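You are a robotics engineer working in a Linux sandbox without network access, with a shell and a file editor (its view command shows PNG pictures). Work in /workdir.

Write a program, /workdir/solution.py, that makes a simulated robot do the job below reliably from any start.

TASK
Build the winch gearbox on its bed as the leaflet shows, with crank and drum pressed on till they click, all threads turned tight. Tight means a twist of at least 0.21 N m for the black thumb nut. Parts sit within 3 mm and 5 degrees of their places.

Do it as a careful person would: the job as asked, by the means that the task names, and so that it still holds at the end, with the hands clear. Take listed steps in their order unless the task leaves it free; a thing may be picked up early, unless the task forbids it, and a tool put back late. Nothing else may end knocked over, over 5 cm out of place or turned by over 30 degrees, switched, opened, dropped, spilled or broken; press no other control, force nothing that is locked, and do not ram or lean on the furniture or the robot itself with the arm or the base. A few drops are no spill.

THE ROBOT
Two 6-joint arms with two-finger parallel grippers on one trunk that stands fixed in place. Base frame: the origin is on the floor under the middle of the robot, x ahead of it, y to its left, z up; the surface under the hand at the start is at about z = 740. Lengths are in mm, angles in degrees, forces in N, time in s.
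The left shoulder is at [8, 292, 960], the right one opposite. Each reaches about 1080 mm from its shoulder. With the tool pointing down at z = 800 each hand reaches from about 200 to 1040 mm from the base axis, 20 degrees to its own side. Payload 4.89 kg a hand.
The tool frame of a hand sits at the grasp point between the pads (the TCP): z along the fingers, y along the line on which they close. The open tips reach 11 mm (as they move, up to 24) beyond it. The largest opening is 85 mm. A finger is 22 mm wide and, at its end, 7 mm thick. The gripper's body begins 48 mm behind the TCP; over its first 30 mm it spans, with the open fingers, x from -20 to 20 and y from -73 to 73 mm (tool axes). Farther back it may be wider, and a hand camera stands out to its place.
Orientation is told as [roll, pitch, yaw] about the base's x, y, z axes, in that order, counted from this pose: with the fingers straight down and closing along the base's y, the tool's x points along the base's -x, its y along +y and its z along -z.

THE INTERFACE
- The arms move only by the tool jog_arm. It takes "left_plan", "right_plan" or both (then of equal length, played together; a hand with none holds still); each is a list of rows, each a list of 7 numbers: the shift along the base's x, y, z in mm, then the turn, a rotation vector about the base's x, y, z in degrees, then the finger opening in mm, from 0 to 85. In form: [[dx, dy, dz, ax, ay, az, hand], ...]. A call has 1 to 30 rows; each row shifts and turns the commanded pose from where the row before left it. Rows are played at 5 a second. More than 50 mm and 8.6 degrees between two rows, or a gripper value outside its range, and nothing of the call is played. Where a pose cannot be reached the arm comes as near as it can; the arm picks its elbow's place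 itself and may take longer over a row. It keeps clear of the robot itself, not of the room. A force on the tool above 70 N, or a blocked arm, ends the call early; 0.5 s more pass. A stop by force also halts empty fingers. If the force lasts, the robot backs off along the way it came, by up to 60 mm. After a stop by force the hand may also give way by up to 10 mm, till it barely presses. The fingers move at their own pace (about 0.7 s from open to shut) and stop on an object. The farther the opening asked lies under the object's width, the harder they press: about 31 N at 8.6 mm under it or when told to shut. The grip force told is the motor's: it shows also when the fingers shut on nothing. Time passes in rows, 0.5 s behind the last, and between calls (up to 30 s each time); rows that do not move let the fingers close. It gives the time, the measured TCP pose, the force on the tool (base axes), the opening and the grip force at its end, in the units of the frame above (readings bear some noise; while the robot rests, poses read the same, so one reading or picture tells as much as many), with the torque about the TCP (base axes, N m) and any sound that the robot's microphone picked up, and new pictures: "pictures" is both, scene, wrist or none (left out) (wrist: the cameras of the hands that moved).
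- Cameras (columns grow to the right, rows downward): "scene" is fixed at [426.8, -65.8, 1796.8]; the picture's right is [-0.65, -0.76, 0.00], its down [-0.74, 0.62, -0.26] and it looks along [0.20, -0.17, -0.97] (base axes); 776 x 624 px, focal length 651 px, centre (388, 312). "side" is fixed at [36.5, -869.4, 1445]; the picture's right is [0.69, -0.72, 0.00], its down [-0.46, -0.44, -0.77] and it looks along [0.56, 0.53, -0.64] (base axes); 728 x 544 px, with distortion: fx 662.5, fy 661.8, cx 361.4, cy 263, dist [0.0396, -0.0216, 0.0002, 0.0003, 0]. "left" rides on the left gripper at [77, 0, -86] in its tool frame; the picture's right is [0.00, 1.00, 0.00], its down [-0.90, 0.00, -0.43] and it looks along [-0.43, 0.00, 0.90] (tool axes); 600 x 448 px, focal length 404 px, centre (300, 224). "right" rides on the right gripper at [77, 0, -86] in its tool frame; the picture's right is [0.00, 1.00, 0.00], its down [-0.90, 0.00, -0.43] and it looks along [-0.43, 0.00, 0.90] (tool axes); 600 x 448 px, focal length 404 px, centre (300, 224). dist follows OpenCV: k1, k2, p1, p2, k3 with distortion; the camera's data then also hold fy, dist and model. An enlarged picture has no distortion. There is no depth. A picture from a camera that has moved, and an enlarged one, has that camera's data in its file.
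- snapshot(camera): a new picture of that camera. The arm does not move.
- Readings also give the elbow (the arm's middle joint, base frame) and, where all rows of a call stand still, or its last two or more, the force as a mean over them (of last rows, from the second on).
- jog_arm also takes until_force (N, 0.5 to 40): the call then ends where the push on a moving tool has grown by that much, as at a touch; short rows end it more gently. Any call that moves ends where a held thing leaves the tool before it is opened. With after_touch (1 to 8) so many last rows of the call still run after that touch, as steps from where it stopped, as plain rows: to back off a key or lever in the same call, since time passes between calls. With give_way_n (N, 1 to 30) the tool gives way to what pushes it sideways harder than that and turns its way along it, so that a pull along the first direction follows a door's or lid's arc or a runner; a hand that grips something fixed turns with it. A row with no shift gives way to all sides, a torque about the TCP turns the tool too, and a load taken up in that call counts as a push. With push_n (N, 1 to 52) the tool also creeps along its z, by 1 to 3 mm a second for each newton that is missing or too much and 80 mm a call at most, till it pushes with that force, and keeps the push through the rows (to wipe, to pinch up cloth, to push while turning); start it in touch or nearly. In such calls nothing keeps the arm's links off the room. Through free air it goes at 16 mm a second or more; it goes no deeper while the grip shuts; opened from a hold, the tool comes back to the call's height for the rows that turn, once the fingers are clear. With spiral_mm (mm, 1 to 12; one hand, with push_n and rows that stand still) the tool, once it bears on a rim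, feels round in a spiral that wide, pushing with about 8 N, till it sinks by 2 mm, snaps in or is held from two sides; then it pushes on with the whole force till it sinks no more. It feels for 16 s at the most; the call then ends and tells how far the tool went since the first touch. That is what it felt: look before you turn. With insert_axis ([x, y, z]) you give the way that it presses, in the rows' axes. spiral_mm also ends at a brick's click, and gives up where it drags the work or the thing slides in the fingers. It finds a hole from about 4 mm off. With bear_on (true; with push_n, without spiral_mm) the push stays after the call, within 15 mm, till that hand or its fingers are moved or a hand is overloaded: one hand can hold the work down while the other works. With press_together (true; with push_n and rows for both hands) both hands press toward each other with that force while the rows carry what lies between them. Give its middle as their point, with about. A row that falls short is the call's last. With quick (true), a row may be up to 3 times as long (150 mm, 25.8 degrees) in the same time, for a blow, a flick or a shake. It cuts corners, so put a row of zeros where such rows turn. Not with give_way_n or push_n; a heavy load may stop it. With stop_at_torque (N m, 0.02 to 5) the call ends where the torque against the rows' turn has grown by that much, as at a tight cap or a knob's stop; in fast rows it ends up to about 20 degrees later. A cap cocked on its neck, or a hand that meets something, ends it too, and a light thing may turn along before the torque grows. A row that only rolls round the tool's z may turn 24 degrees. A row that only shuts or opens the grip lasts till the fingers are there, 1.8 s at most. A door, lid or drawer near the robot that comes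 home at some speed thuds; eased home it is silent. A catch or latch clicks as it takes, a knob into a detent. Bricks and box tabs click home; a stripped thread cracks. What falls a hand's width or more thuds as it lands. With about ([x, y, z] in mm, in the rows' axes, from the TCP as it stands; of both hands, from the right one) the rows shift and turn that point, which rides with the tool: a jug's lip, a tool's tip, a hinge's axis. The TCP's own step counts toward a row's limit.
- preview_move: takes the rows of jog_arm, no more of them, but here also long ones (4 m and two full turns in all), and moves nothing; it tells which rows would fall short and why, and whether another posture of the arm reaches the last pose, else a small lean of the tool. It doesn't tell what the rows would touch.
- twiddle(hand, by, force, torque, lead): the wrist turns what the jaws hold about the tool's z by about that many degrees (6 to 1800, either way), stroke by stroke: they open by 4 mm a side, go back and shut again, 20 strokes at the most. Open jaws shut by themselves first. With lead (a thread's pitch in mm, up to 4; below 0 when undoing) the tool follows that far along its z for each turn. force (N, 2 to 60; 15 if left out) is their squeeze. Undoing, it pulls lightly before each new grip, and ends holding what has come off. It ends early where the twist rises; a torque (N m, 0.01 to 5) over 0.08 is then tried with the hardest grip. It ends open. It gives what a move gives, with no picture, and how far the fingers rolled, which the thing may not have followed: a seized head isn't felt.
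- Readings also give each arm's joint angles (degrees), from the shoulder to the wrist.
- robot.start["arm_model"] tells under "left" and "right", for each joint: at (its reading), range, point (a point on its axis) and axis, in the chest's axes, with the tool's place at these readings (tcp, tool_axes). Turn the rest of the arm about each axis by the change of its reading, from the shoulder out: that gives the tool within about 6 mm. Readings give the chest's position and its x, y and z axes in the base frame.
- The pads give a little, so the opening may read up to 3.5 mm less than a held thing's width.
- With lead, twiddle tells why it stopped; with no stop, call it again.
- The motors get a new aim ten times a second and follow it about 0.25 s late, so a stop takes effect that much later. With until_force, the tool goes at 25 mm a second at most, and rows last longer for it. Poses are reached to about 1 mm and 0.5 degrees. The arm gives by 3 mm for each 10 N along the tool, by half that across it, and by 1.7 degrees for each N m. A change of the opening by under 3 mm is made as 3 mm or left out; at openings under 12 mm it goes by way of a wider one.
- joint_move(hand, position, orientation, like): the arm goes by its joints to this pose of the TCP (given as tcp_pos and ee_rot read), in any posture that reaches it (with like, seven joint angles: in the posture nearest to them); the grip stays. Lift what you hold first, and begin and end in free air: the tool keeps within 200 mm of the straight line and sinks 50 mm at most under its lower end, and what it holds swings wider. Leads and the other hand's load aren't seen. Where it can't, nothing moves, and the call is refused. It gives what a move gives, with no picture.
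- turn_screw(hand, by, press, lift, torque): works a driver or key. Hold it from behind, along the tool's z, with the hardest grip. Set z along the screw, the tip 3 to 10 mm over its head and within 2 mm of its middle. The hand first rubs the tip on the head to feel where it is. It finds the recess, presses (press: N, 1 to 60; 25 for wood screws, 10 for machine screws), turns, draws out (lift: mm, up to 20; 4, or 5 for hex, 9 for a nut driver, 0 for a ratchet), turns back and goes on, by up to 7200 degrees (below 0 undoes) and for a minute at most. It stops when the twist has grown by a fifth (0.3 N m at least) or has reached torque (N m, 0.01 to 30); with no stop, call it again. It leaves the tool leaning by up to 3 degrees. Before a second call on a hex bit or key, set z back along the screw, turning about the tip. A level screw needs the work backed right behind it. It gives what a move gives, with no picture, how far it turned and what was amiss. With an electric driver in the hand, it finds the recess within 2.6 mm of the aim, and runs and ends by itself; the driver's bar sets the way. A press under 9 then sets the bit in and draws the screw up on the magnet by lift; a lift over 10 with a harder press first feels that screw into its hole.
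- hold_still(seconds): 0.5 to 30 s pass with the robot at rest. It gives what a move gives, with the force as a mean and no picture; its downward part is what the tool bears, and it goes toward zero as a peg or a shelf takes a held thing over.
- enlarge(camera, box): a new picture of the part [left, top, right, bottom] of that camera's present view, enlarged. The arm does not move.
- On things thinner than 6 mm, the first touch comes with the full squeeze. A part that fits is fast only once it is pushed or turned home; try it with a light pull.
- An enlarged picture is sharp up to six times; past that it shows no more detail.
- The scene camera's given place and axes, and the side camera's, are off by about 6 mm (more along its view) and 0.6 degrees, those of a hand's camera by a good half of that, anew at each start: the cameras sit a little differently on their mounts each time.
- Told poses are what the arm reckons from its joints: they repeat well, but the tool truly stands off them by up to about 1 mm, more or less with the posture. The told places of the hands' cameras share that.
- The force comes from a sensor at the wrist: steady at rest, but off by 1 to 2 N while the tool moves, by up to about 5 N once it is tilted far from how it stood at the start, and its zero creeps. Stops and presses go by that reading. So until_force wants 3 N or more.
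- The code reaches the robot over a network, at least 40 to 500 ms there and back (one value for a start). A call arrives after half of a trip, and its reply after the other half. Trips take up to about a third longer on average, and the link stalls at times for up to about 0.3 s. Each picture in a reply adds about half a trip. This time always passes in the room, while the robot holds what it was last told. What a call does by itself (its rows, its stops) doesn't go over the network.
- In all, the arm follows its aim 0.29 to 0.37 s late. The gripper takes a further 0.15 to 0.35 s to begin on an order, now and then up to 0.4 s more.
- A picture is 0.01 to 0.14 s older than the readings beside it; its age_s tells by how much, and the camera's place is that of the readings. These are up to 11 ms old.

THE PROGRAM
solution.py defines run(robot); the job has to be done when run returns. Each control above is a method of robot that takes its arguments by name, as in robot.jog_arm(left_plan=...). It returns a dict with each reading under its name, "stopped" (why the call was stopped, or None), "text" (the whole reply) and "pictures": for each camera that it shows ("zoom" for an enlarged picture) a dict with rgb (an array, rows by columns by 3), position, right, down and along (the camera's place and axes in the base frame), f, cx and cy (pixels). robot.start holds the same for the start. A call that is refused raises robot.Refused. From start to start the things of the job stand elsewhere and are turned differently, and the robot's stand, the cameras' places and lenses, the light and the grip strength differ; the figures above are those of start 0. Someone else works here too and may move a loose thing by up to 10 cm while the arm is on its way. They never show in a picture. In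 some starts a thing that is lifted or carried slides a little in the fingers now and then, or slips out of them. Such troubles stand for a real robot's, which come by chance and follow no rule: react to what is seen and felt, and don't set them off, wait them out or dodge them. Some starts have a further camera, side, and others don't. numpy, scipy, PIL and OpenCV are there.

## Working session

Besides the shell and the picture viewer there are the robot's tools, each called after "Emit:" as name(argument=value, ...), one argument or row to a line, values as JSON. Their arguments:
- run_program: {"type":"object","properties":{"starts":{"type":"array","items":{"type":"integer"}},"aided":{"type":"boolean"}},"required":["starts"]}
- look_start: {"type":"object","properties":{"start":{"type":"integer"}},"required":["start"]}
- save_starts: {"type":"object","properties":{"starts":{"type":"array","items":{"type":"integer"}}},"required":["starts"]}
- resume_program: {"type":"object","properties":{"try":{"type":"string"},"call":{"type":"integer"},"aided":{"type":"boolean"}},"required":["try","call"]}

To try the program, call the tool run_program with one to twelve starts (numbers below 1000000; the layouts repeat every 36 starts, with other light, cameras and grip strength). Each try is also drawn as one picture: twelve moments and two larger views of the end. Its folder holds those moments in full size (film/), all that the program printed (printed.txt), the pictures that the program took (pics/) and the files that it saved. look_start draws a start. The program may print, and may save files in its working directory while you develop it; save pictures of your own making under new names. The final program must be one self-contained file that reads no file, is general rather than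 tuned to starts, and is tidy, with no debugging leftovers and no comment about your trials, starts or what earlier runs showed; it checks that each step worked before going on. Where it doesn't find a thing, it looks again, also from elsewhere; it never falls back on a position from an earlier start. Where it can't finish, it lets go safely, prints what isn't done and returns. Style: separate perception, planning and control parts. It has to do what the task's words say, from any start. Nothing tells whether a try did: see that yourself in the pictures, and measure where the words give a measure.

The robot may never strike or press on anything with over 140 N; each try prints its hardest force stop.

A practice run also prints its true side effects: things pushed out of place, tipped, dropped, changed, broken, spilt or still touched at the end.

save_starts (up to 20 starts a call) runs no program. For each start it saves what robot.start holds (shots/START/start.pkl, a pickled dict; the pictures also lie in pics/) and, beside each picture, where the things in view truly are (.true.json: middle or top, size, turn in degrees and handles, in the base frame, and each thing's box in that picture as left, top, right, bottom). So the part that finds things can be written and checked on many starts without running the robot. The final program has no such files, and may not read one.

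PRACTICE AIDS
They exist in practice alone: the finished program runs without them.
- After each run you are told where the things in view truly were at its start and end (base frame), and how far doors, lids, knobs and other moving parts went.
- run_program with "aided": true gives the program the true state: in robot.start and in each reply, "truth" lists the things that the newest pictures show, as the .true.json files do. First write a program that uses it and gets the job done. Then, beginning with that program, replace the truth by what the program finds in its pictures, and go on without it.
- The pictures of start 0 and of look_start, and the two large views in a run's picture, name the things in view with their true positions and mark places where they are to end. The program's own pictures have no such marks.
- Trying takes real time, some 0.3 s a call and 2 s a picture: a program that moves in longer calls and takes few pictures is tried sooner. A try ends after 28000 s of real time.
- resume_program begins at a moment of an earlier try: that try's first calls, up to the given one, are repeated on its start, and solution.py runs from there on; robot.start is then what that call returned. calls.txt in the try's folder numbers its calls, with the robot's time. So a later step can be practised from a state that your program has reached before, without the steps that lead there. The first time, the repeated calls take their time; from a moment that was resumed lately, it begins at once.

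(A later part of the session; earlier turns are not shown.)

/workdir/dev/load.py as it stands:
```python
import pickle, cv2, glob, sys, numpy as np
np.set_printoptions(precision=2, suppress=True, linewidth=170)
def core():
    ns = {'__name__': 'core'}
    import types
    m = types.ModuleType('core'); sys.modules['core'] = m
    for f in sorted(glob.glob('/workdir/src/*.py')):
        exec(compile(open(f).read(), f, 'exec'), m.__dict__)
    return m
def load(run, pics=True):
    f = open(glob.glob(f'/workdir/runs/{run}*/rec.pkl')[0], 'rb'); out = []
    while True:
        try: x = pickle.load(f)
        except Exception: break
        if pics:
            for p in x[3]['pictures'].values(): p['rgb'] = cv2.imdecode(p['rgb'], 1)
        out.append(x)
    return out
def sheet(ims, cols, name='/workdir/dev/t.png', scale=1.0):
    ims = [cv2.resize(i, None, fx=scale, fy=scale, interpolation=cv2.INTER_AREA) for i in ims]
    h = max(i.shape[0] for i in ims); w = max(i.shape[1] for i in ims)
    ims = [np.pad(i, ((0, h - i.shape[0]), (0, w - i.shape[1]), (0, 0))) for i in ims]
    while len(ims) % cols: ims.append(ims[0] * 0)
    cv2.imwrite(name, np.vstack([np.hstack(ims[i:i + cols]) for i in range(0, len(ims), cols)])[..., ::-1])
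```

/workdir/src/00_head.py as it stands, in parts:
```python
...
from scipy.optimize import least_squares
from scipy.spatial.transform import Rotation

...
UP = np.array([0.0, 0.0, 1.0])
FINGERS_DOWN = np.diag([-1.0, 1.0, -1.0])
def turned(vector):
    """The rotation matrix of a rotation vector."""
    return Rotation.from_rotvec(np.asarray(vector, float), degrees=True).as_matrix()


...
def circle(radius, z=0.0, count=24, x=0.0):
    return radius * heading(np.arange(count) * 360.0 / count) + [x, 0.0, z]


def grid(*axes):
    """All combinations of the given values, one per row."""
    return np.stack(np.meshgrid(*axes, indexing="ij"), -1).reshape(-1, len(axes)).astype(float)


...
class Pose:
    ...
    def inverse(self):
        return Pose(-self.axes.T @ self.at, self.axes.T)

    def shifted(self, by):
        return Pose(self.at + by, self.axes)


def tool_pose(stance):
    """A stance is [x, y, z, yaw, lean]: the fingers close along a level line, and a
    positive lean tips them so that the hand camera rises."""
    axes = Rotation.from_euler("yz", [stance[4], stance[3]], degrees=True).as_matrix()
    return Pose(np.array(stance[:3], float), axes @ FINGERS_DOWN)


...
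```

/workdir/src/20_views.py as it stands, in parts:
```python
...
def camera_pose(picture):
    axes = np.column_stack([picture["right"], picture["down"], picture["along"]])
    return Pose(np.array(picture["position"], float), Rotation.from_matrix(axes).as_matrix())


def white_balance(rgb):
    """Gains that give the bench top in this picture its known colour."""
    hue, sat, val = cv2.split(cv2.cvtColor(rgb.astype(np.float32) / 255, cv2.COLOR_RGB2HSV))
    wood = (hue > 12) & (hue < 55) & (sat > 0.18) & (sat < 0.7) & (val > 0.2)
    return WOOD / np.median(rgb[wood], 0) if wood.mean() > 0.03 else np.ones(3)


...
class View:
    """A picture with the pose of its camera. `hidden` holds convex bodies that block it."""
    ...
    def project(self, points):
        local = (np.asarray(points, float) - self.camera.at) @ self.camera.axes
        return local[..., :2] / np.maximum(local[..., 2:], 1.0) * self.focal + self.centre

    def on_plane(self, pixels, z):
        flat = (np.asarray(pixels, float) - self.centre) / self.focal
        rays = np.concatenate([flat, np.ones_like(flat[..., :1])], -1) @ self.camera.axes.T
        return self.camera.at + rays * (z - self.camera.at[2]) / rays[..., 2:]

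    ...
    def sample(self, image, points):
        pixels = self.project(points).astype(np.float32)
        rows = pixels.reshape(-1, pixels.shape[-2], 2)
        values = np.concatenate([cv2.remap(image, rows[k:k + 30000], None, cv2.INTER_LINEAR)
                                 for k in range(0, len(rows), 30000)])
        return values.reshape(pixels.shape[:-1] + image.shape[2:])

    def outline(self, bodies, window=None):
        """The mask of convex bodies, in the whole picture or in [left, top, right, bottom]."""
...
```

```bash
cd /workdir && python3 - <<'EOF'
s=open('src/00_head.py').read()
a=s.index('def tool_pose')
s=s[:a]+'''def box(low, high):
    return grid(*zip(low, high))


def cylinder(radius, bottom, top, x=0.0, count=20):
    return np.vstack([circle(radius, bottom, count, x), circle(radius, top, count, x)])


# A stance is a tool pose written as [x, y, z, roll, lean, yaw]. The lean is a turn about the
# line on which the fingers close; a positive one raises the hand camera.
ROLL, LEAN, YAW = 3, 4, 5


def tool_axes(stances):
    return Rotation.from_euler("xyz", np.asarray(stances)[..., 3:], degrees=True).as_matrix() @ FINGERS_DOWN


def tool_pose(stance):
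    return Pose(np.array(stance[:3], float), tool_axes(stance))


def stance_of(pose):
    return np.append(pose.at, Rotation.from_matrix(pose.axes @ FINGERS_DOWN).as_euler("xyz", degrees=True))


def raised(stances, by):
    return np.asarray(stances, float) + [0, 0, by, 0, 0, 0]
'''
s=s.replace("from scipy.spatial.transform","from scipy.spatial import ConvexHull\nfrom scipy.spatial.transform")
open('src/00_head.py','w').write(s)
EOF
cat > src/10_kit.py <<'EOF'
# ======================================================================================
# The kit and the hand
# ======================================================================================

@dataclass(eq=False)
class Kind:
    """A kind of part. Its frame has z along the bore and its origin in the middle of the foot."""
    name: str
    colour: str
    height: float
    bodies: list          # convex bodies that make up its shape
    rings: list           # round edges seen from above: (x, z, radius)
    width: float          # between the fingers
    tips: float           # height of the finger tips over its foot, when gripped
    teeth: tuple = ()     # (count, z, radius) of each toothed wheel, the lowest first
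    period: float = 0.0   # the turn after which it looks the same; 0 for round parts


@dataclass(eq=False)
class Thing:
    kind: Kind
    pose: Pose

    def bodies(self):
        return [self.pose(body) for body in self.kind.bodies]


PITCH = 38.1
SHAFTS = PITCH * np.array([-1.5, -0.5, 0.5, 1.5])      # along the bed, from CRANK to DRUM
POSTS = np.array([-109.15, 109.15])
BUSH_TOP, POST_TOP, STUD_TOP, AXLE_FOOT = 30.0, 62.0, 86.0, 14.0
BUSH_RINGS = [(0, BUSH_TOP - 0.6, 10.0), (0, BUSH_TOP, 5.4), (0, BUSH_TOP - 1.3, 4.1)]
RACK_SLOTS = np.array([-45.0, -15.0, 15.0, 45.0])
RACK_FLOOR, REST_TOP = 5.0, 12.0


def spacer(name, colour, height):
    rings = [(0, height - 0.4, 8.0), (0, height, 5.2), (0, height - 1.0, 4.2)]
    return Kind(name, colour, height, [cylinder(8, 0, height)], rings, 16.0, 2.0)


def shaft_rings(top):
    return [(0, top - 1.6, 7.7), (0, top, 6.2), (0, top, 4.3)]


WHEEL_RINGS = [(0, 8.0, 18.4), (0, 7.6, 22.0)]
AXLE = Kind("axle", "steel", 60, [cylinder(4, 0, 60)], [(0, 60, 2.75), (0, 58.8, 4.0)], 8.0, 32.0)
SHORT_SPACER = spacer("short spacer", "blue", 10)
LONG_SPACER = spacer("long spacer", "orange", 20)
PINION = Kind("crank pinion", "yellow", 55, [cylinder(12.5, 0, 8), cylinder(7.7, 8, 55)],
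              shaft_rings(55), 15.4, 28.0, ((10, 7.0, 12.3),))
DOUBLE_GEAR = Kind("double gear", "purple", 19, [cylinder(25, 0, 8), cylinder(13, 8, 19)],
                   [(0, 19, 4.25)] + WHEEL_RINGS, 28.5, 10.0, ((20, 7.0, 24.5), (10, 18.0, 12.3)))
DRUM_GEAR = Kind("drum gear", "teal", 35, [cylinder(25, 0, 8), cylinder(7.7, 8, 35)],
                 shaft_rings(35) + WHEEL_RINGS, 15.4, 11.0, ((20, 7.0, 24.5),))
BRIDGE = Kind("bridge", "grey", 8, [box([-124, -15, 0], [124, 15, 8])],
              [(x, 8, r) for x, r in zip([*POSTS, *SHAFTS], [4.8, 4.8, 8.6, 4.8, 4.8, 8.6])], 30.0, -3.0,
              period=180.0)
NUT = Kind("thumb nut", "black", 14, [cylinder(14.8, 3, 14), cylinder(10, 0, 3)],
           [(0, 14, 4.3), (0, 14, 14.5)], 29.5, 3.0)
CRANK = Kind("crank", "yellow", 22, [cylinder(12, 0, 22), box([0, -6.5, 14], [32, 6.5, 20])],
             [(0, 22, 11.7), (26, 39.5, 4.6)], 24.0, 3.0, period=360.0)
DRUM = Kind("drum", "teal", 28, [cylinder(21, 0, 3), cylinder(13.5, 3, 25), cylinder(21, 25, 28)],
            [(0, 28, 20.8)], 42.0, 2.0)
KIT = {AXLE: 4, SHORT_SPACER: 1, LONG_SPACER: 1, PINION: 1, DOUBLE_GEAR: 2, DRUM_GEAR: 1,
       BRIDGE: 1, NUT: 2, CRANK: 1, DRUM: 1}
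CRANK_HANDLE = cylinder(5, 20, 40, x=26)


def fixture(name, colour, height, bodies):
    return Kind(name, colour, height, bodies, [], 0.0, 0.0)


BED = fixture("bed", "slate", 10, [box([-137, -43, 0], [137, 43, 10])]
              + [cylinder(10, 10, BUSH_TOP, x) for x in SHAFTS]
              + [cylinder(8, 10, POST_TOP, x) for x in POSTS]
              + [cylinder(4, POST_TOP, STUD_TOP, x) for x in POSTS])
RACK = fixture("axle rack", "bright", 22, [box([-62, -18, 0], [62, 18, 22])])
REST = fixture("bridge rest", "bright", REST_TOP,
               [box([x - 7, -24, 0], [x + 7, 24, REST_TOP]) for x in (-82, 82)])
# The leaflet's frame lies in the middle of its front edge, with x away from the reader.
LEAFLET = fixture("leaflet", "paper", 265, [np.array([[x, y, z] for y in (-210, 210)
                                                      for x, z in ((0, 0), (193, 0), (193, 265))], float)])

# Hue, its spread, and the ranges of saturation and value, after white_balance.
COLOURS = {
    "blue": [(224, 26, (0.3, 2), (0.15, 2))],
    "orange": [(19, 9, (0.68, 2), (0.22, 2))],
    "yellow": [(49, 11, (0.58, 2), (0.3, 2))],
    "purple": [(322, 28, (0.14, 2), (0.1, 2))],
    "teal": [(165, 22, (0.25, 2), (0.12, 2))],
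    "red": [(0, 12, (0.5, 2), (0.2, 2))],
    "black": [(0, 200, (-1, 0.28), (-1, 0.6)), (0, 200, (-1, 2), (-1, 0.17))],
    "grey": [(0, 200, (-1, 0.24), (0.38, 2))],
    "steel": [(0, 200, (-1, 0.3), (0.35, 2))],
    "paper": [(0, 200, (-1, 0.2), (0.5, 2))],
    "slate": [(0, 200, (-1, 0.3), (0.15, 0.5))],
    "wood": [(30, 12, (0.24, 0.68), (0.2, 2))],
}

FULL_OPENING = 85.0
PAD_HALF_WIDTH = 11.0


def tip_depth(opening):
    """How far the finger tips reach beyond the TCP."""
    return np.interp(opening, [0, 12, 25, 40, 60, 85], [24.0, 24.3, 23.9, 22.6, 19.0, 11.0])


def finger_bodies(opening, margin=0.0):
    """Pads and links of both fingers in the tool frame."""
    inner, tip = opening / 2 - margin, tip_depth(opening) + margin
    wide = PAD_HALF_WIDTH + margin
    pad = np.vstack([box([-wide, inner, tip], [wide, inner + 8 + 2 * margin, tip]),
                     box([-wide, inner, tip - 40], [wide, inner + 20 + 2 * margin, tip - 40])])
    link = np.vstack([box([-wide - 5, inner, tip - 34], [wide + 5, inner + 28, tip - 34]),
                      box([-wide - 9, min(inner, 8), -55], [wide + 9, 75, -55])])
    return [body * [1, side, 1] for body in (pad, link) for side in (1, -1)]
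EOF
cat > src/22_find.py <<'EOF'
# ======================================================================================
# Perception: flat things, in maps of the bench seen from above
# ======================================================================================

class Chart:
    """Several views laid over each other on level planes of a part of the bench."""

    def __init__(self, views, low, high, step=2.0):
        self.views, self.low, self.step = views, np.array(low[:2], float), step
        self.xs, self.ys = (np.arange(a, b, step) for a, b in zip(low[:2], high[:2]))

    def layer(self, picture_of, z):
        """The mean over the views of picture_of(view) at that height, and where any view sees it."""
        points = grid(self.xs, self.ys, [z]).reshape(len(self.xs), len(self.ys), 3)
        weights = [view.sample(view.clear, points) * view.scale(points.reshape(-1, 3).mean(0)) ** 0
                   for view in self.views]
        total = sum(w * view.sample(picture_of(view), points) for w, view in zip(weights, self.views))
        weight = sum(weights)
        return (total / np.maximum(weight, 1e-3)).astype(np.float32), (weight > 0.5).astype(np.float32)

    def colour(self, name, z):
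        return self.layer(lambda view: view.colour(name), z)

    def mean(self, layer, bodies, yaw, unseen):
        """At every place, the layer's mean under the bodies' footprint turned by yaw."""
        values, seen = layer
        half = int(max(np.linalg.norm(body[:, :2], axis=1).max() for body in bodies) / self.step) + 2
        kernel = np.zeros((2 * half + 1, 2 * half + 1), np.uint8)
        for body in bodies:
            corners = Pose.level([0, 0, 0], yaw)(body)[:, 1::-1] / self.step + half
            cv2.fillConvexPoly(kernel, cv2.convexHull(np.round(corners * 16).astype(np.int32)), 1, shift=4)
        filled = (values - unseen) * seen
        return cv2.filter2D(filled, -1, np.float32(kernel / kernel.sum()), borderType=cv2.BORDER_CONSTANT) + unseen

    def best(self, score_at, yaws, z):
        """The level pose with the highest score; score_at(yaw) gives a map of scores."""
        top = (-np.inf, None)
        for yaw in yaws:
            scores = score_at(yaw)
            i, j = np.unravel_index(np.argmax(scores), scores.shape)
            if scores[i, j] > top[0]:
                top = (float(scores[i, j]), Pose.level([self.xs[i], self.ys[j], z], yaw))
        return top[1], top[0]


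def patch(x0, x1, y0, y1):
    return box([x0, y0, 0], [x1, y1, 0])


def frame_around(half_x, half_y, gap=2.0, width=6.0):
    x, y = half_x + gap, half_y + gap
    return [patch(-x, x, y, y + width), patch(-x, x, -y - width, -y),
            patch(x, x + width, -y, y), patch(-x - width, -x, -y, y)]


def find_bed(views, table):
    """The bed by its dark plate and its yellow and green bushes; x runs from CRANK to DRUM."""
    chart = Chart(views, [250, -800], [1150, 300], 3.0)
    plate = chart.colour("slate", table + BED.height)
    yellow, teal = (chart.colour(name, table + BUSH_TOP) for name in ("yellow", "teal"))

    def score(yaw):
        bushes = np.minimum(chart.mean(yellow, [circle(9, x=SHAFTS[0])], yaw, 0),
                            chart.mean(teal, [circle(9, x=SHAFTS[3])], yaw, 0))
        return bushes + chart.mean(plate, [patch(-134, 134, -40, 40)], yaw, 0.3)

    pose, quality = chart.best(score, np.arange(-180, 180, 3), table)
    return pose if quality > 0.9 else None


def find_leaflets(views, bed):
    """The leaflets that stand behind the bed, by the white margin along their front edge."""
    chart = Chart(views, bed.at + [80, -700, 0], bed.at + [420, 1100, 0], 3.0)
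    paper, wood = (chart.colour(name, bed.at[2]) for name in ("paper", "wood"))
    free, found = np.ones((len(chart.xs), len(chart.ys)), np.float32), []

    def score(yaw):
        ends = [patch(0, 12, 214, 240), patch(0, 12, -240, -214)]
        return free * (chart.mean(paper, [patch(2, 9, -208, 208)], yaw, 0.45)
                       + chart.mean(wood, [patch(-12, -3, -208, 208)], yaw, 0.6)
                       + 0.3 * chart.mean(wood, ends, yaw, 0.6))

    for _ in range(2):
        pose, quality = chart.best(score, np.arange(-16, 17, 1.0), bed.at[2])
        if quality > 1.55:
            found.append(Thing(LEAFLET, pose))
            free[:, np.abs(chart.ys - pose.at[1]) < 420] = 0
    return found


def find_clutter(views, bed):
    """Boxes round the neighbour's red tray and orange model."""
    chart = Chart(views, bed.at + [-330, 380, 0], bed.at + [230, 900, 0], 4.0)
    found = []
    for colour, height, margin in (("red", 36.0, 4.0), ("orange", 112.0, 12.0)):
        mask = (chart.colour(colour, bed.at[2] + height - 4)[0] > 0.6).astype(np.uint8)
        _, _, stats, _ = cv2.connectedComponentsWithStats(cv2.morphologyEx(mask, cv2.MORPH_OPEN, np.ones((3, 3))))
        for j, i, dj, di, area in stats[1:]:
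            if area * chart.step ** 2 > 1500:
                low = [chart.xs[i] - margin, chart.ys[j] - margin, 0]
                high = [chart.xs[i + di - 1] + margin, chart.ys[j + dj - 1] + margin, height + margin]
                found.append(Thing(fixture("clutter", colour, height, [box(low, high)]), Pose.level(UP * bed.at[2])))
    return found


def find_bridge(chart, z):
    """The bridge lying level with its underside at z."""
    grey = chart.colour("grey", z + BRIDGE.height)

    def score(yaw):
        return chart.mean(grey, [patch(-122, 122, -13, 13)], yaw, 0.3) - chart.mean(grey, frame_around(124, 15), yaw, 0.3)

    pose, _ = chart.best(score, np.arange(-180, 0, 4), z)
    pose, quality = chart.best(score, pose.yaw + np.arange(-3, 3.1, 1), z)
    return pose if quality > 0.5 else None


def find_rack(chart, table, axles):
    """The rack by its light top and the ends of the axles in it. Gives it and the filled slots."""
    top, ends = table + RACK.height, table + RACK_FLOOR + AXLE.height
    light = chart.layer(lambda view: np.log(view.rgb[..., 0] + 0.02), top)
    level = float(np.median(light[0][light[1] > 0]))
    wood, steel = chart.colour("wood", top), chart.colour("steel", ends)
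    dots = chart.mean(steel, [circle(2.5)], 0, 0) - 1.5 * chart.mean(steel, frame_around(5, 5, 1, 3), 0, 0)
    dots = (cv2.dilate(np.clip(dots, 0, 0.5), np.ones((3, 3))), steel[1])

    def score(yaw):
        inside = [patch(-60, 60, -16, 16)]
        contrast = chart.mean(light, inside, yaw, level) - chart.mean(light, frame_around(62, 18, 1, 5), yaw, level)
        heads = chart.mean(dots, [circle(1.0, x=x) for x in RACK_SLOTS], yaw, 0)
        return (np.minimum(contrast, 0.35) + heads * 2 / max(axles, 2)) * (chart.mean(wood, inside, yaw, 0.5) > 0.7)

    pose, _ = chart.best(score, np.arange(-180, 0, 4), table)
    pose, quality = chart.best(score, pose.yaw + np.arange(-3, 3.1, 1), table)
    cells = [np.round((pose([x, 0, 0])[:2] - chart.low) / chart.step).astype(int) for x in RACK_SLOTS]
    heads = [dots[0][np.clip(i, 0, len(chart.xs) - 1), np.clip(j, 0, len(chart.ys) - 1)] for i, j in cells]
    filled = sorted(k for k in np.argsort(heads)[::-1][:axles] if heads[k] > 0.1)
    return (pose, filled, quality) if quality > 0.3 else (None, [], quality)


# ======================================================================================
# Perception: small parts, by their outlines
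# ======================================================================================

def match_outline(view, clear, kind, pose, reach):
    """Shifts the pose by up to `reach` so that the part's outline covers its colour best.
    The score is the colour's share inside the outline less its share just outside."""
    middle = pose([0, 0, kind.height / 2])
    scale, bodies = view.scale(middle), Thing(kind, pose).bodies()
    rim, shift = max(int(3.5 * scale), 2), int(reach * scale) + 1
    pixels = view.project(np.vstack(bodies))
    (left, top), (right, bottom) = pixels.min(0).astype(int) - rim - 1, pixels.max(0).astype(int) + rim + 3
    if right - left > 1500 or bottom - top > 1500:
        return pose, 0.0
    inside = view.outline(bodies, (left, top, right, bottom))
    around = cv2.dilate(inside, cv2.getStructuringElement(cv2.MORPH_ELLIPSE, (2 * rim + 1,) * 2)) - inside
    size, origin = (right - left + 2 * shift, bottom - top + 2 * shift), np.float32([[1, 0, shift - left], [0, 1, shift - top]])
    seen, colour = (cv2.warpAffine(image, origin, size) for image in (clear, clear * view.colour(kind.colour)))
    shares = []
    for mask in (inside, around):
        mask = np.float32(mask / max(mask.sum(), 1))
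        visible = cv2.matchTemplate(seen, mask, cv2.TM_CCORR)
        shares.append(cv2.matchTemplate(colour, mask, cv2.TM_CCORR) / np.maximum(visible, 0.75))
    _, score, _, place = cv2.minMaxLoc(shares[0] - shares[1])
    moved = view.on_plane(view.project(middle) + place - shift, middle[2])
    return pose.shifted(moved - middle), float(score)


def colour_spots(view, clear, kind, table):
    """Pixels in the middle of patches of the part's colour that are about its size."""
    radius = min(np.linalg.norm(kind.bodies[0][0, :2]), 15.0)
    size = radius * view.scale(view.on_plane(np.array(view.shape[::-1]) / 2, table))
    colour = clear * view.colour(kind.colour)
    dense = cv2.GaussianBlur(colour, (0, 0), 0.8 * size) - cv2.GaussianBlur(colour, (0, 0), 2.5 * size)
    peaks = (dense >= cv2.dilate(dense, np.ones((int(2 * size) + 1,) * 2))) & (dense > 0.12)
    rows, columns = np.nonzero(peaks)
    return np.column_stack([columns, rows])[np.argsort(-dense[rows, columns])[:8]]


def find_upright(view, kind, table, known):
    """Places in this view where such a part may stand, with their scores."""
    clear = view.clear * (1 - view.outline(known))
    found = []
    for pixel in colour_spots(view, clear, kind, table):
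        foot = view.on_plane(pixel, table + kind.height / 2) - UP * kind.height / 2
        yaws = np.arange(0, kind.period, 20) if kind.period else [0]
        pose, _ = max((match_outline(view, clear, kind, Pose.level(foot, yaw), 14) for yaw in yaws), key=lambda m: m[1])
        yaws = pose.yaw + np.arange(-12, 13, 4) if kind.period else [0]
        pose, score = max((match_outline(view, clear, kind, Pose.level(pose.at, yaw), 3) for yaw in yaws), key=lambda m: m[1])
        if score > 0.5:
            found.append((score, Thing(kind, pose)))
    return found
EOF
cat > dev/t_find.py <<'EOF'
import sys; sys.path.insert(0,'dev')
from load import *
c=core(); globals().update({k:v for k,v in c.__dict__.items() if not k.startswith('__')})
import pickle,time
cal=pickle.load(open('dev/cal009.pkl','rb'))
NOM=Pose(np.array([76.9,0,-86.1]),Rotation.from_euler('xyz',[-25.48,0,90],degrees=True).as_matrix())
for s in (0,3,14,21,26,32):
    f=open(f'runs/009_start{s}/rec.pkl','rb'); L=[]
    while True:
        try: L.append(pickle.load(f))
        except EOFError: break
    x=cal[s]; corr=Pose(x[:3],turned(x[3:6])); views=[]
    for r in L:
        p=r[3]['pictures'].get('right')
        if p and r[4].get('tag') in ('first','survey'):
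            p['rgb']=cv2.imdecode(p['rgb'],1)
            tool=camera_pose(p)@NOM.inverse()
            views.append(View(p,camera_pose(p)@corr,white_balance(p['rgb']),[tool(b) for b in finger_bodies(85,2)]))
    T=L[0][3]['truth']; t0=time.time()
    bed=find_bed(views[:1],740); print('START',s,'bed',bed and (bed.at,bed.yaw),round(time.time()-t0,1))
    bed=Pose.level([*x[6:8],740],-90)
    lf=find_leaflets(views,bed); print(' leaflets',[(l.pose.at,round(l.pose.yaw)) for l in lf],[ (k.kind.colour,k.kind.bodies[0][[0,-1]].ravel()) for k in find_clutter(views,bed)],round(time.time()-t0,1))
    ch=Chart(views,bed.at+[-330,-480,0],bed.at+[400,480,0])
    b=find_bridge(ch,752); print(' bridge',b and (b.at,b.yaw),[(t['centre'],t['yaw']) for t in T if 'bridge' in t['name']],round(time.time()-t0,1))
    r,fl,q=find_rack(ch,740,4); print(' rack',r and (r.at,r.yaw),fl,round(q,2),np.mean([t['centre'] for t in T if 'steel' in t['name']],0),T[0]['yaw'],round(time.time()-t0,1))
    known=Thing(BED,bed).bodies()+[k for l in lf for k in l.bodies()]
    for kind in (SHORT_SPACER,LONG_SPACER,PINION,CRANK,DOUBLE_GEAR,DRUM_GEAR,DRUM,NUT):
        out=[]
        for v in views:
            for sc,th in find_upright(v,kind,740,known):
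                t=min(T,key=lambda t:np.linalg.norm(np.array(t['centre'][:2])-th.pose.at[:2]))
                d=np.linalg.norm(np.array(t['centre'][:2])-th.pose.at[:2])
                out.append(f"{sc:.2f}:"+(f"{d:.0f}" if kind.name.split()[-1]==t['name'].split()[-1] and d<15 and (kind.name[:3] in t['name']) else f"X({t['name']},{d:.0f})"))
        print('  ',kind.name,*out)
    print('  t',round(time.time()-t0,1))
EOF
python3 dev/t_find.py
```

```text
START 0 bed (array([ 631., -350.,  740.]), -87.0) 1.5
 leaflets [(array([ 874.46, -330.03,  740.  ]), -3)] [('red', array([598.46,  45.97,   0.  , 766.46, 157.97,  40.  ]))] 2.3
 bridge (array([ 766.46, -390.03,  752.  ]), -96.00000000000001) [([768.0, -388.0, 756.0], -96.0)] 2.9
 rack (array([570.46, -90.03, 740.  ]), -118.99999999999997) [np.int64(0), np.int64(1), np.int64(2), np.int64(3)] 0.53 [570.25 -88.5  775.  ] -119.0 4.8
   short spacer 0.69:1
   long spacer 0.81:1 0.83:1 0.50:X(red thumb nut,202)
   crank pinion 0.57:X(hand crank,12) 0.52:X(hand crank,13) 0.77:0 0.80:1
   crank 0.73:12 0.80:12 0.71:13 0.61:X(crank pinion,3) 0.63:X(crank pinion,2)
   double gear 0.83:1 0.84:3 0.82:1 0.77:2 0.79:2
   drum gear 0.66:X(string drum,7) 0.78:3 0.82:2 0.81:X(string drum,5)
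   drum 0.83:2 0.55:X(drum gear,11) 0.74:X(drum gear,6) 0.87:2
   thumb nut 0.54:X(bearing bridge,113) 0.52:X(string drum,94) 0.77:2 0.83:4 0.50:X(bearing bridge,116) 0.77:1
  t 5.8
START 3 bed (array([ 529., -248.,  740.]), -89.99999999999999) 1.6
 leaflets [(array([ 755.31, -319.  ,  740.  ]), -3), (array([752.31, 365.  , 740.  ]), -1)] [('red', array([497.31, 151.  ,   0.  , 661.31, 259.  ,  40.  ]))] 2.4
 bridge (array([ 649.31, -247.  ,  752.  ]), -87.0) [([651.0, -248.0, 756.0], -87.0)] 3.0
 rack (array([491.31, -27.  , 740.  ]), -88.0) [np.int64(0), np.int64(1), np.int64(2), np.int64(3)] 0.52 [493. -27. 775.] -88.0 4.8
   short spacer 0.67:4 0.64:3 0.65:2
   long spacer 0.76:3 0.79:3 0.81:3
   crank pinion 0.54:X(hand crank,12) 0.79:2 0.52:X(hand crank,12)
   crank 0.80:11 0.54:X(crank pinion,2) 0.79:12 0.78:12
   double gear 0.79:2 0.73:5 0.77:4 0.76:6 0.80:1 0.80:2
   drum gear 0.84:X(string drum,4) 0.78:5 0.82:X(string drum,5) 0.76:4 0.78:2 0.70:X(string drum,3)
   drum 0.87:3 0.53:X(drum gear,10) 0.85:3 0.53:X(drum gear,13) 0.67:X(drum gear,10) 0.87:2
   thumb nut 0.81:2 0.50:X(long spacer,46) 0.84:1 0.51:X(long spacer,49) 0.76:2 0.76:3 0.53:X(bearing bridge,109) 0.79:2 0.77:2 0.51:X(long spacer,50)
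  t 5.8
START 14 bed (array([ 826., -254.,  740.]), -89.99999999999999) 1.5
 leaflets [(array([1059.1 , -271.56,  740.  ]), 0)] [('red', array([798.1 , 142.44,   0.  , 962.1 , 258.44,  40.  ]))] 2.2
 bridge (array([ 948.1 , -303.56,  752.  ]), -83.0) [([950.0, -301.0, 756.0], -83.0)] 2.8
 rack (array([730.1 , -91.56, 740.  ]), -115.00000000000003) [np.int64(0), np.int64(1), np.int64(2), np.int64(3)] 0.51 [732.25 -89.   775.  ] -115.0 4.5
   short spacer
   long spacer 0.59:7 0.78:2
   crank pinion 0.82:1 0.60:X(hand crank,8) 0.84:2 0.82:2 0.82:1 0.81:1 0.63:3
   crank 0.80:9 0.66:X(crank pinion,2) 0.75:10 0.70:X(crank pinion,1) 0.69:X(crank pinion,3) 0.64:X(crank pinion,1) 0.65:X(crank pinion,2) 0.53:X(crank pinion,19)
   double gear 0.82:1 0.61:9 0.81:2 0.74:5 0.75:4
   drum gear 0.63:X(string drum,8) 0.79:X(string drum,6) 0.85:X(string drum,5) 0.74:X(string drum,8) 0.77:X(string drum,2)
   drum 0.81:3 0.83:3 0.80:4 0.72:2 0.88:1
   thumb nut 0.56:X(double gear,97) 0.55:X(short spacer,92) 0.66:4 0.65:3 0.65:3 0.67:4 0.50:X(double gear,100) 0.81:1
  t 5.5
START 21 bed (array([ 826., -251.,  740.]), -87.0) 1.4
 leaflets [(array([1070.26, -172.98,  740.  ]), 0), (array([1250.26, -592.98,  740.  ]), 0)] [('red', array([797.26, 142.02,   0.  , 961.26, 258.02,  40.  ]))] 2.2
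 bridge (array([ 967.26, -327.98,  752.  ]), -99.0) [([970.0, -328.0, 756.0], -99.0)] 2.7
 rack (array([861.26,  12.02, 740.  ]), -82.0) [np.int64(0), np.int64(1), np.int64(2), np.int64(3)] 0.44 [863.5   12.75 775.  ] -82.0 4.4
   short spacer 0.57:6 0.62:3 0.66:2
   long spacer 0.66:3 0.66:3 0.79:0
   crank pinion 0.78:1 0.58:X(hand crank,10) 0.53:X(hand crank,6)
   crank 0.82:10 0.82:10 0.63:X(crank pinion,3) 0.87:10 0.74:10 0.69:11
   double gear 0.81:2 0.79:2 0.81:1 0.82:1 0.80:2 0.80:1 0.81:1 0.87:2
   drum gear 0.75:X(string drum,6) 0.78:2 0.80:X(string drum,4)
   drum 0.84:3 0.53:X(drum gear,8) 0.88:2
   thumb nut 0.72:4 0.71:4 0.50:X(bearing bridge,115) 0.51:X(short spacer,68) 0.78:2 0.75:2 0.76:2 0.78:2 0.88:1 0.88:1 0.54:X(bearing bridge,110) 0.52:1 0.88:1
  t 5.4
START 26 bed (array([ 727., -251.,  740.]), -89.99999999999999) 1.4
 leaflets [(array([ 969.52, -193.68,  740.  ]), 0)] [('red', array([696.52, 150.32,   0.  , 864.52, 258.32,  40.  ]))] 2.1
 bridge (array([ 824.52, -281.68,  752.  ]), -89.00000000000001) [([827.0, -282.0, 756.0], -89.0)] 2.7
 rack (array([744.52,  32.32, 740.  ]), -57.99999999999999) [np.int64(0), np.int64(1), np.int64(2), np.int64(3)] 0.45 [746.  34. 775.] -58.0 4.3
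   short spacer 0.65:4 0.65:2 0.67:2
   long spacer 0.81:2 0.84:2 0.78:2
   crank pinion 0.82:2 0.79:1
   crank 0.76:9 0.68:X(crank pinion,4) 0.60:X(crank pinion,2) 0.80:9
   double gear 0.81:1 0.82:1 0.77:4 0.78:3
   drum gear 0.78:X(string drum,4) 0.80:X(string drum,6) 0.79:X(string drum,8)
   drum 0.88:2 0.88:2 0.87:3
   thumb nut 0.54:X(bearing bridge,115) 0.55:X(black thumb nut,70) 0.73:3 0.67:6 0.54:X(black thumb nut,74) 0.71:3 0.67:6 0.92:1 0.71:4
  t 5.1
START 32 bed (array([ 781., -251.,  740.]), -89.99999999999999) 1.5
 leaflets [(array([1021.27, -278.06,  740.  ]), 1)] [('red', array([752.27, 149.94,   0.  , 916.27, 261.94,  40.  ]))] 2.2
 bridge (array([ 894.27, -208.06,  752.  ]), -78.0) [([893.0, -208.0, 756.0], -77.0)] 2.8
 rack (array([748.27, -38.06, 740.  ]), -87.0) [np.int64(0), np.int64(1), np.int64(2), np.int64(3)] 0.49 [748. -36. 775.] -87.0 4.6
   short spacer 0.56:3 0.63:2
   long spacer 0.69:3 0.80:3 0.60:2
   crank pinion 0.77:5 0.78:3
   crank 0.80:11 0.76:11 0.56:X(crank pinion,6) 0.81:9 0.62:X(crank pinion,1) 0.77:11
   double gear 0.79:2 0.80:1 0.80:5 0.76:1
   drum gear 0.74:X(string drum,11) 0.77:1 0.79:2 0.77:X(string drum,5)
   drum 0.83:3 0.60:X(drum gear,8) 0.78:X(drum gear,4) 0.87:1
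   thumb nut 0.51:X(crank pinion,94) 0.56:X(hand crank,91) 0.66:2 0.72:2 0.68:2 0.55:X(double gear,198) 0.54:X(crank pinion,99) 0.74:0 0.90:1 0.51:X(crank pinion,100) 0.87:1
  t 5.5
```

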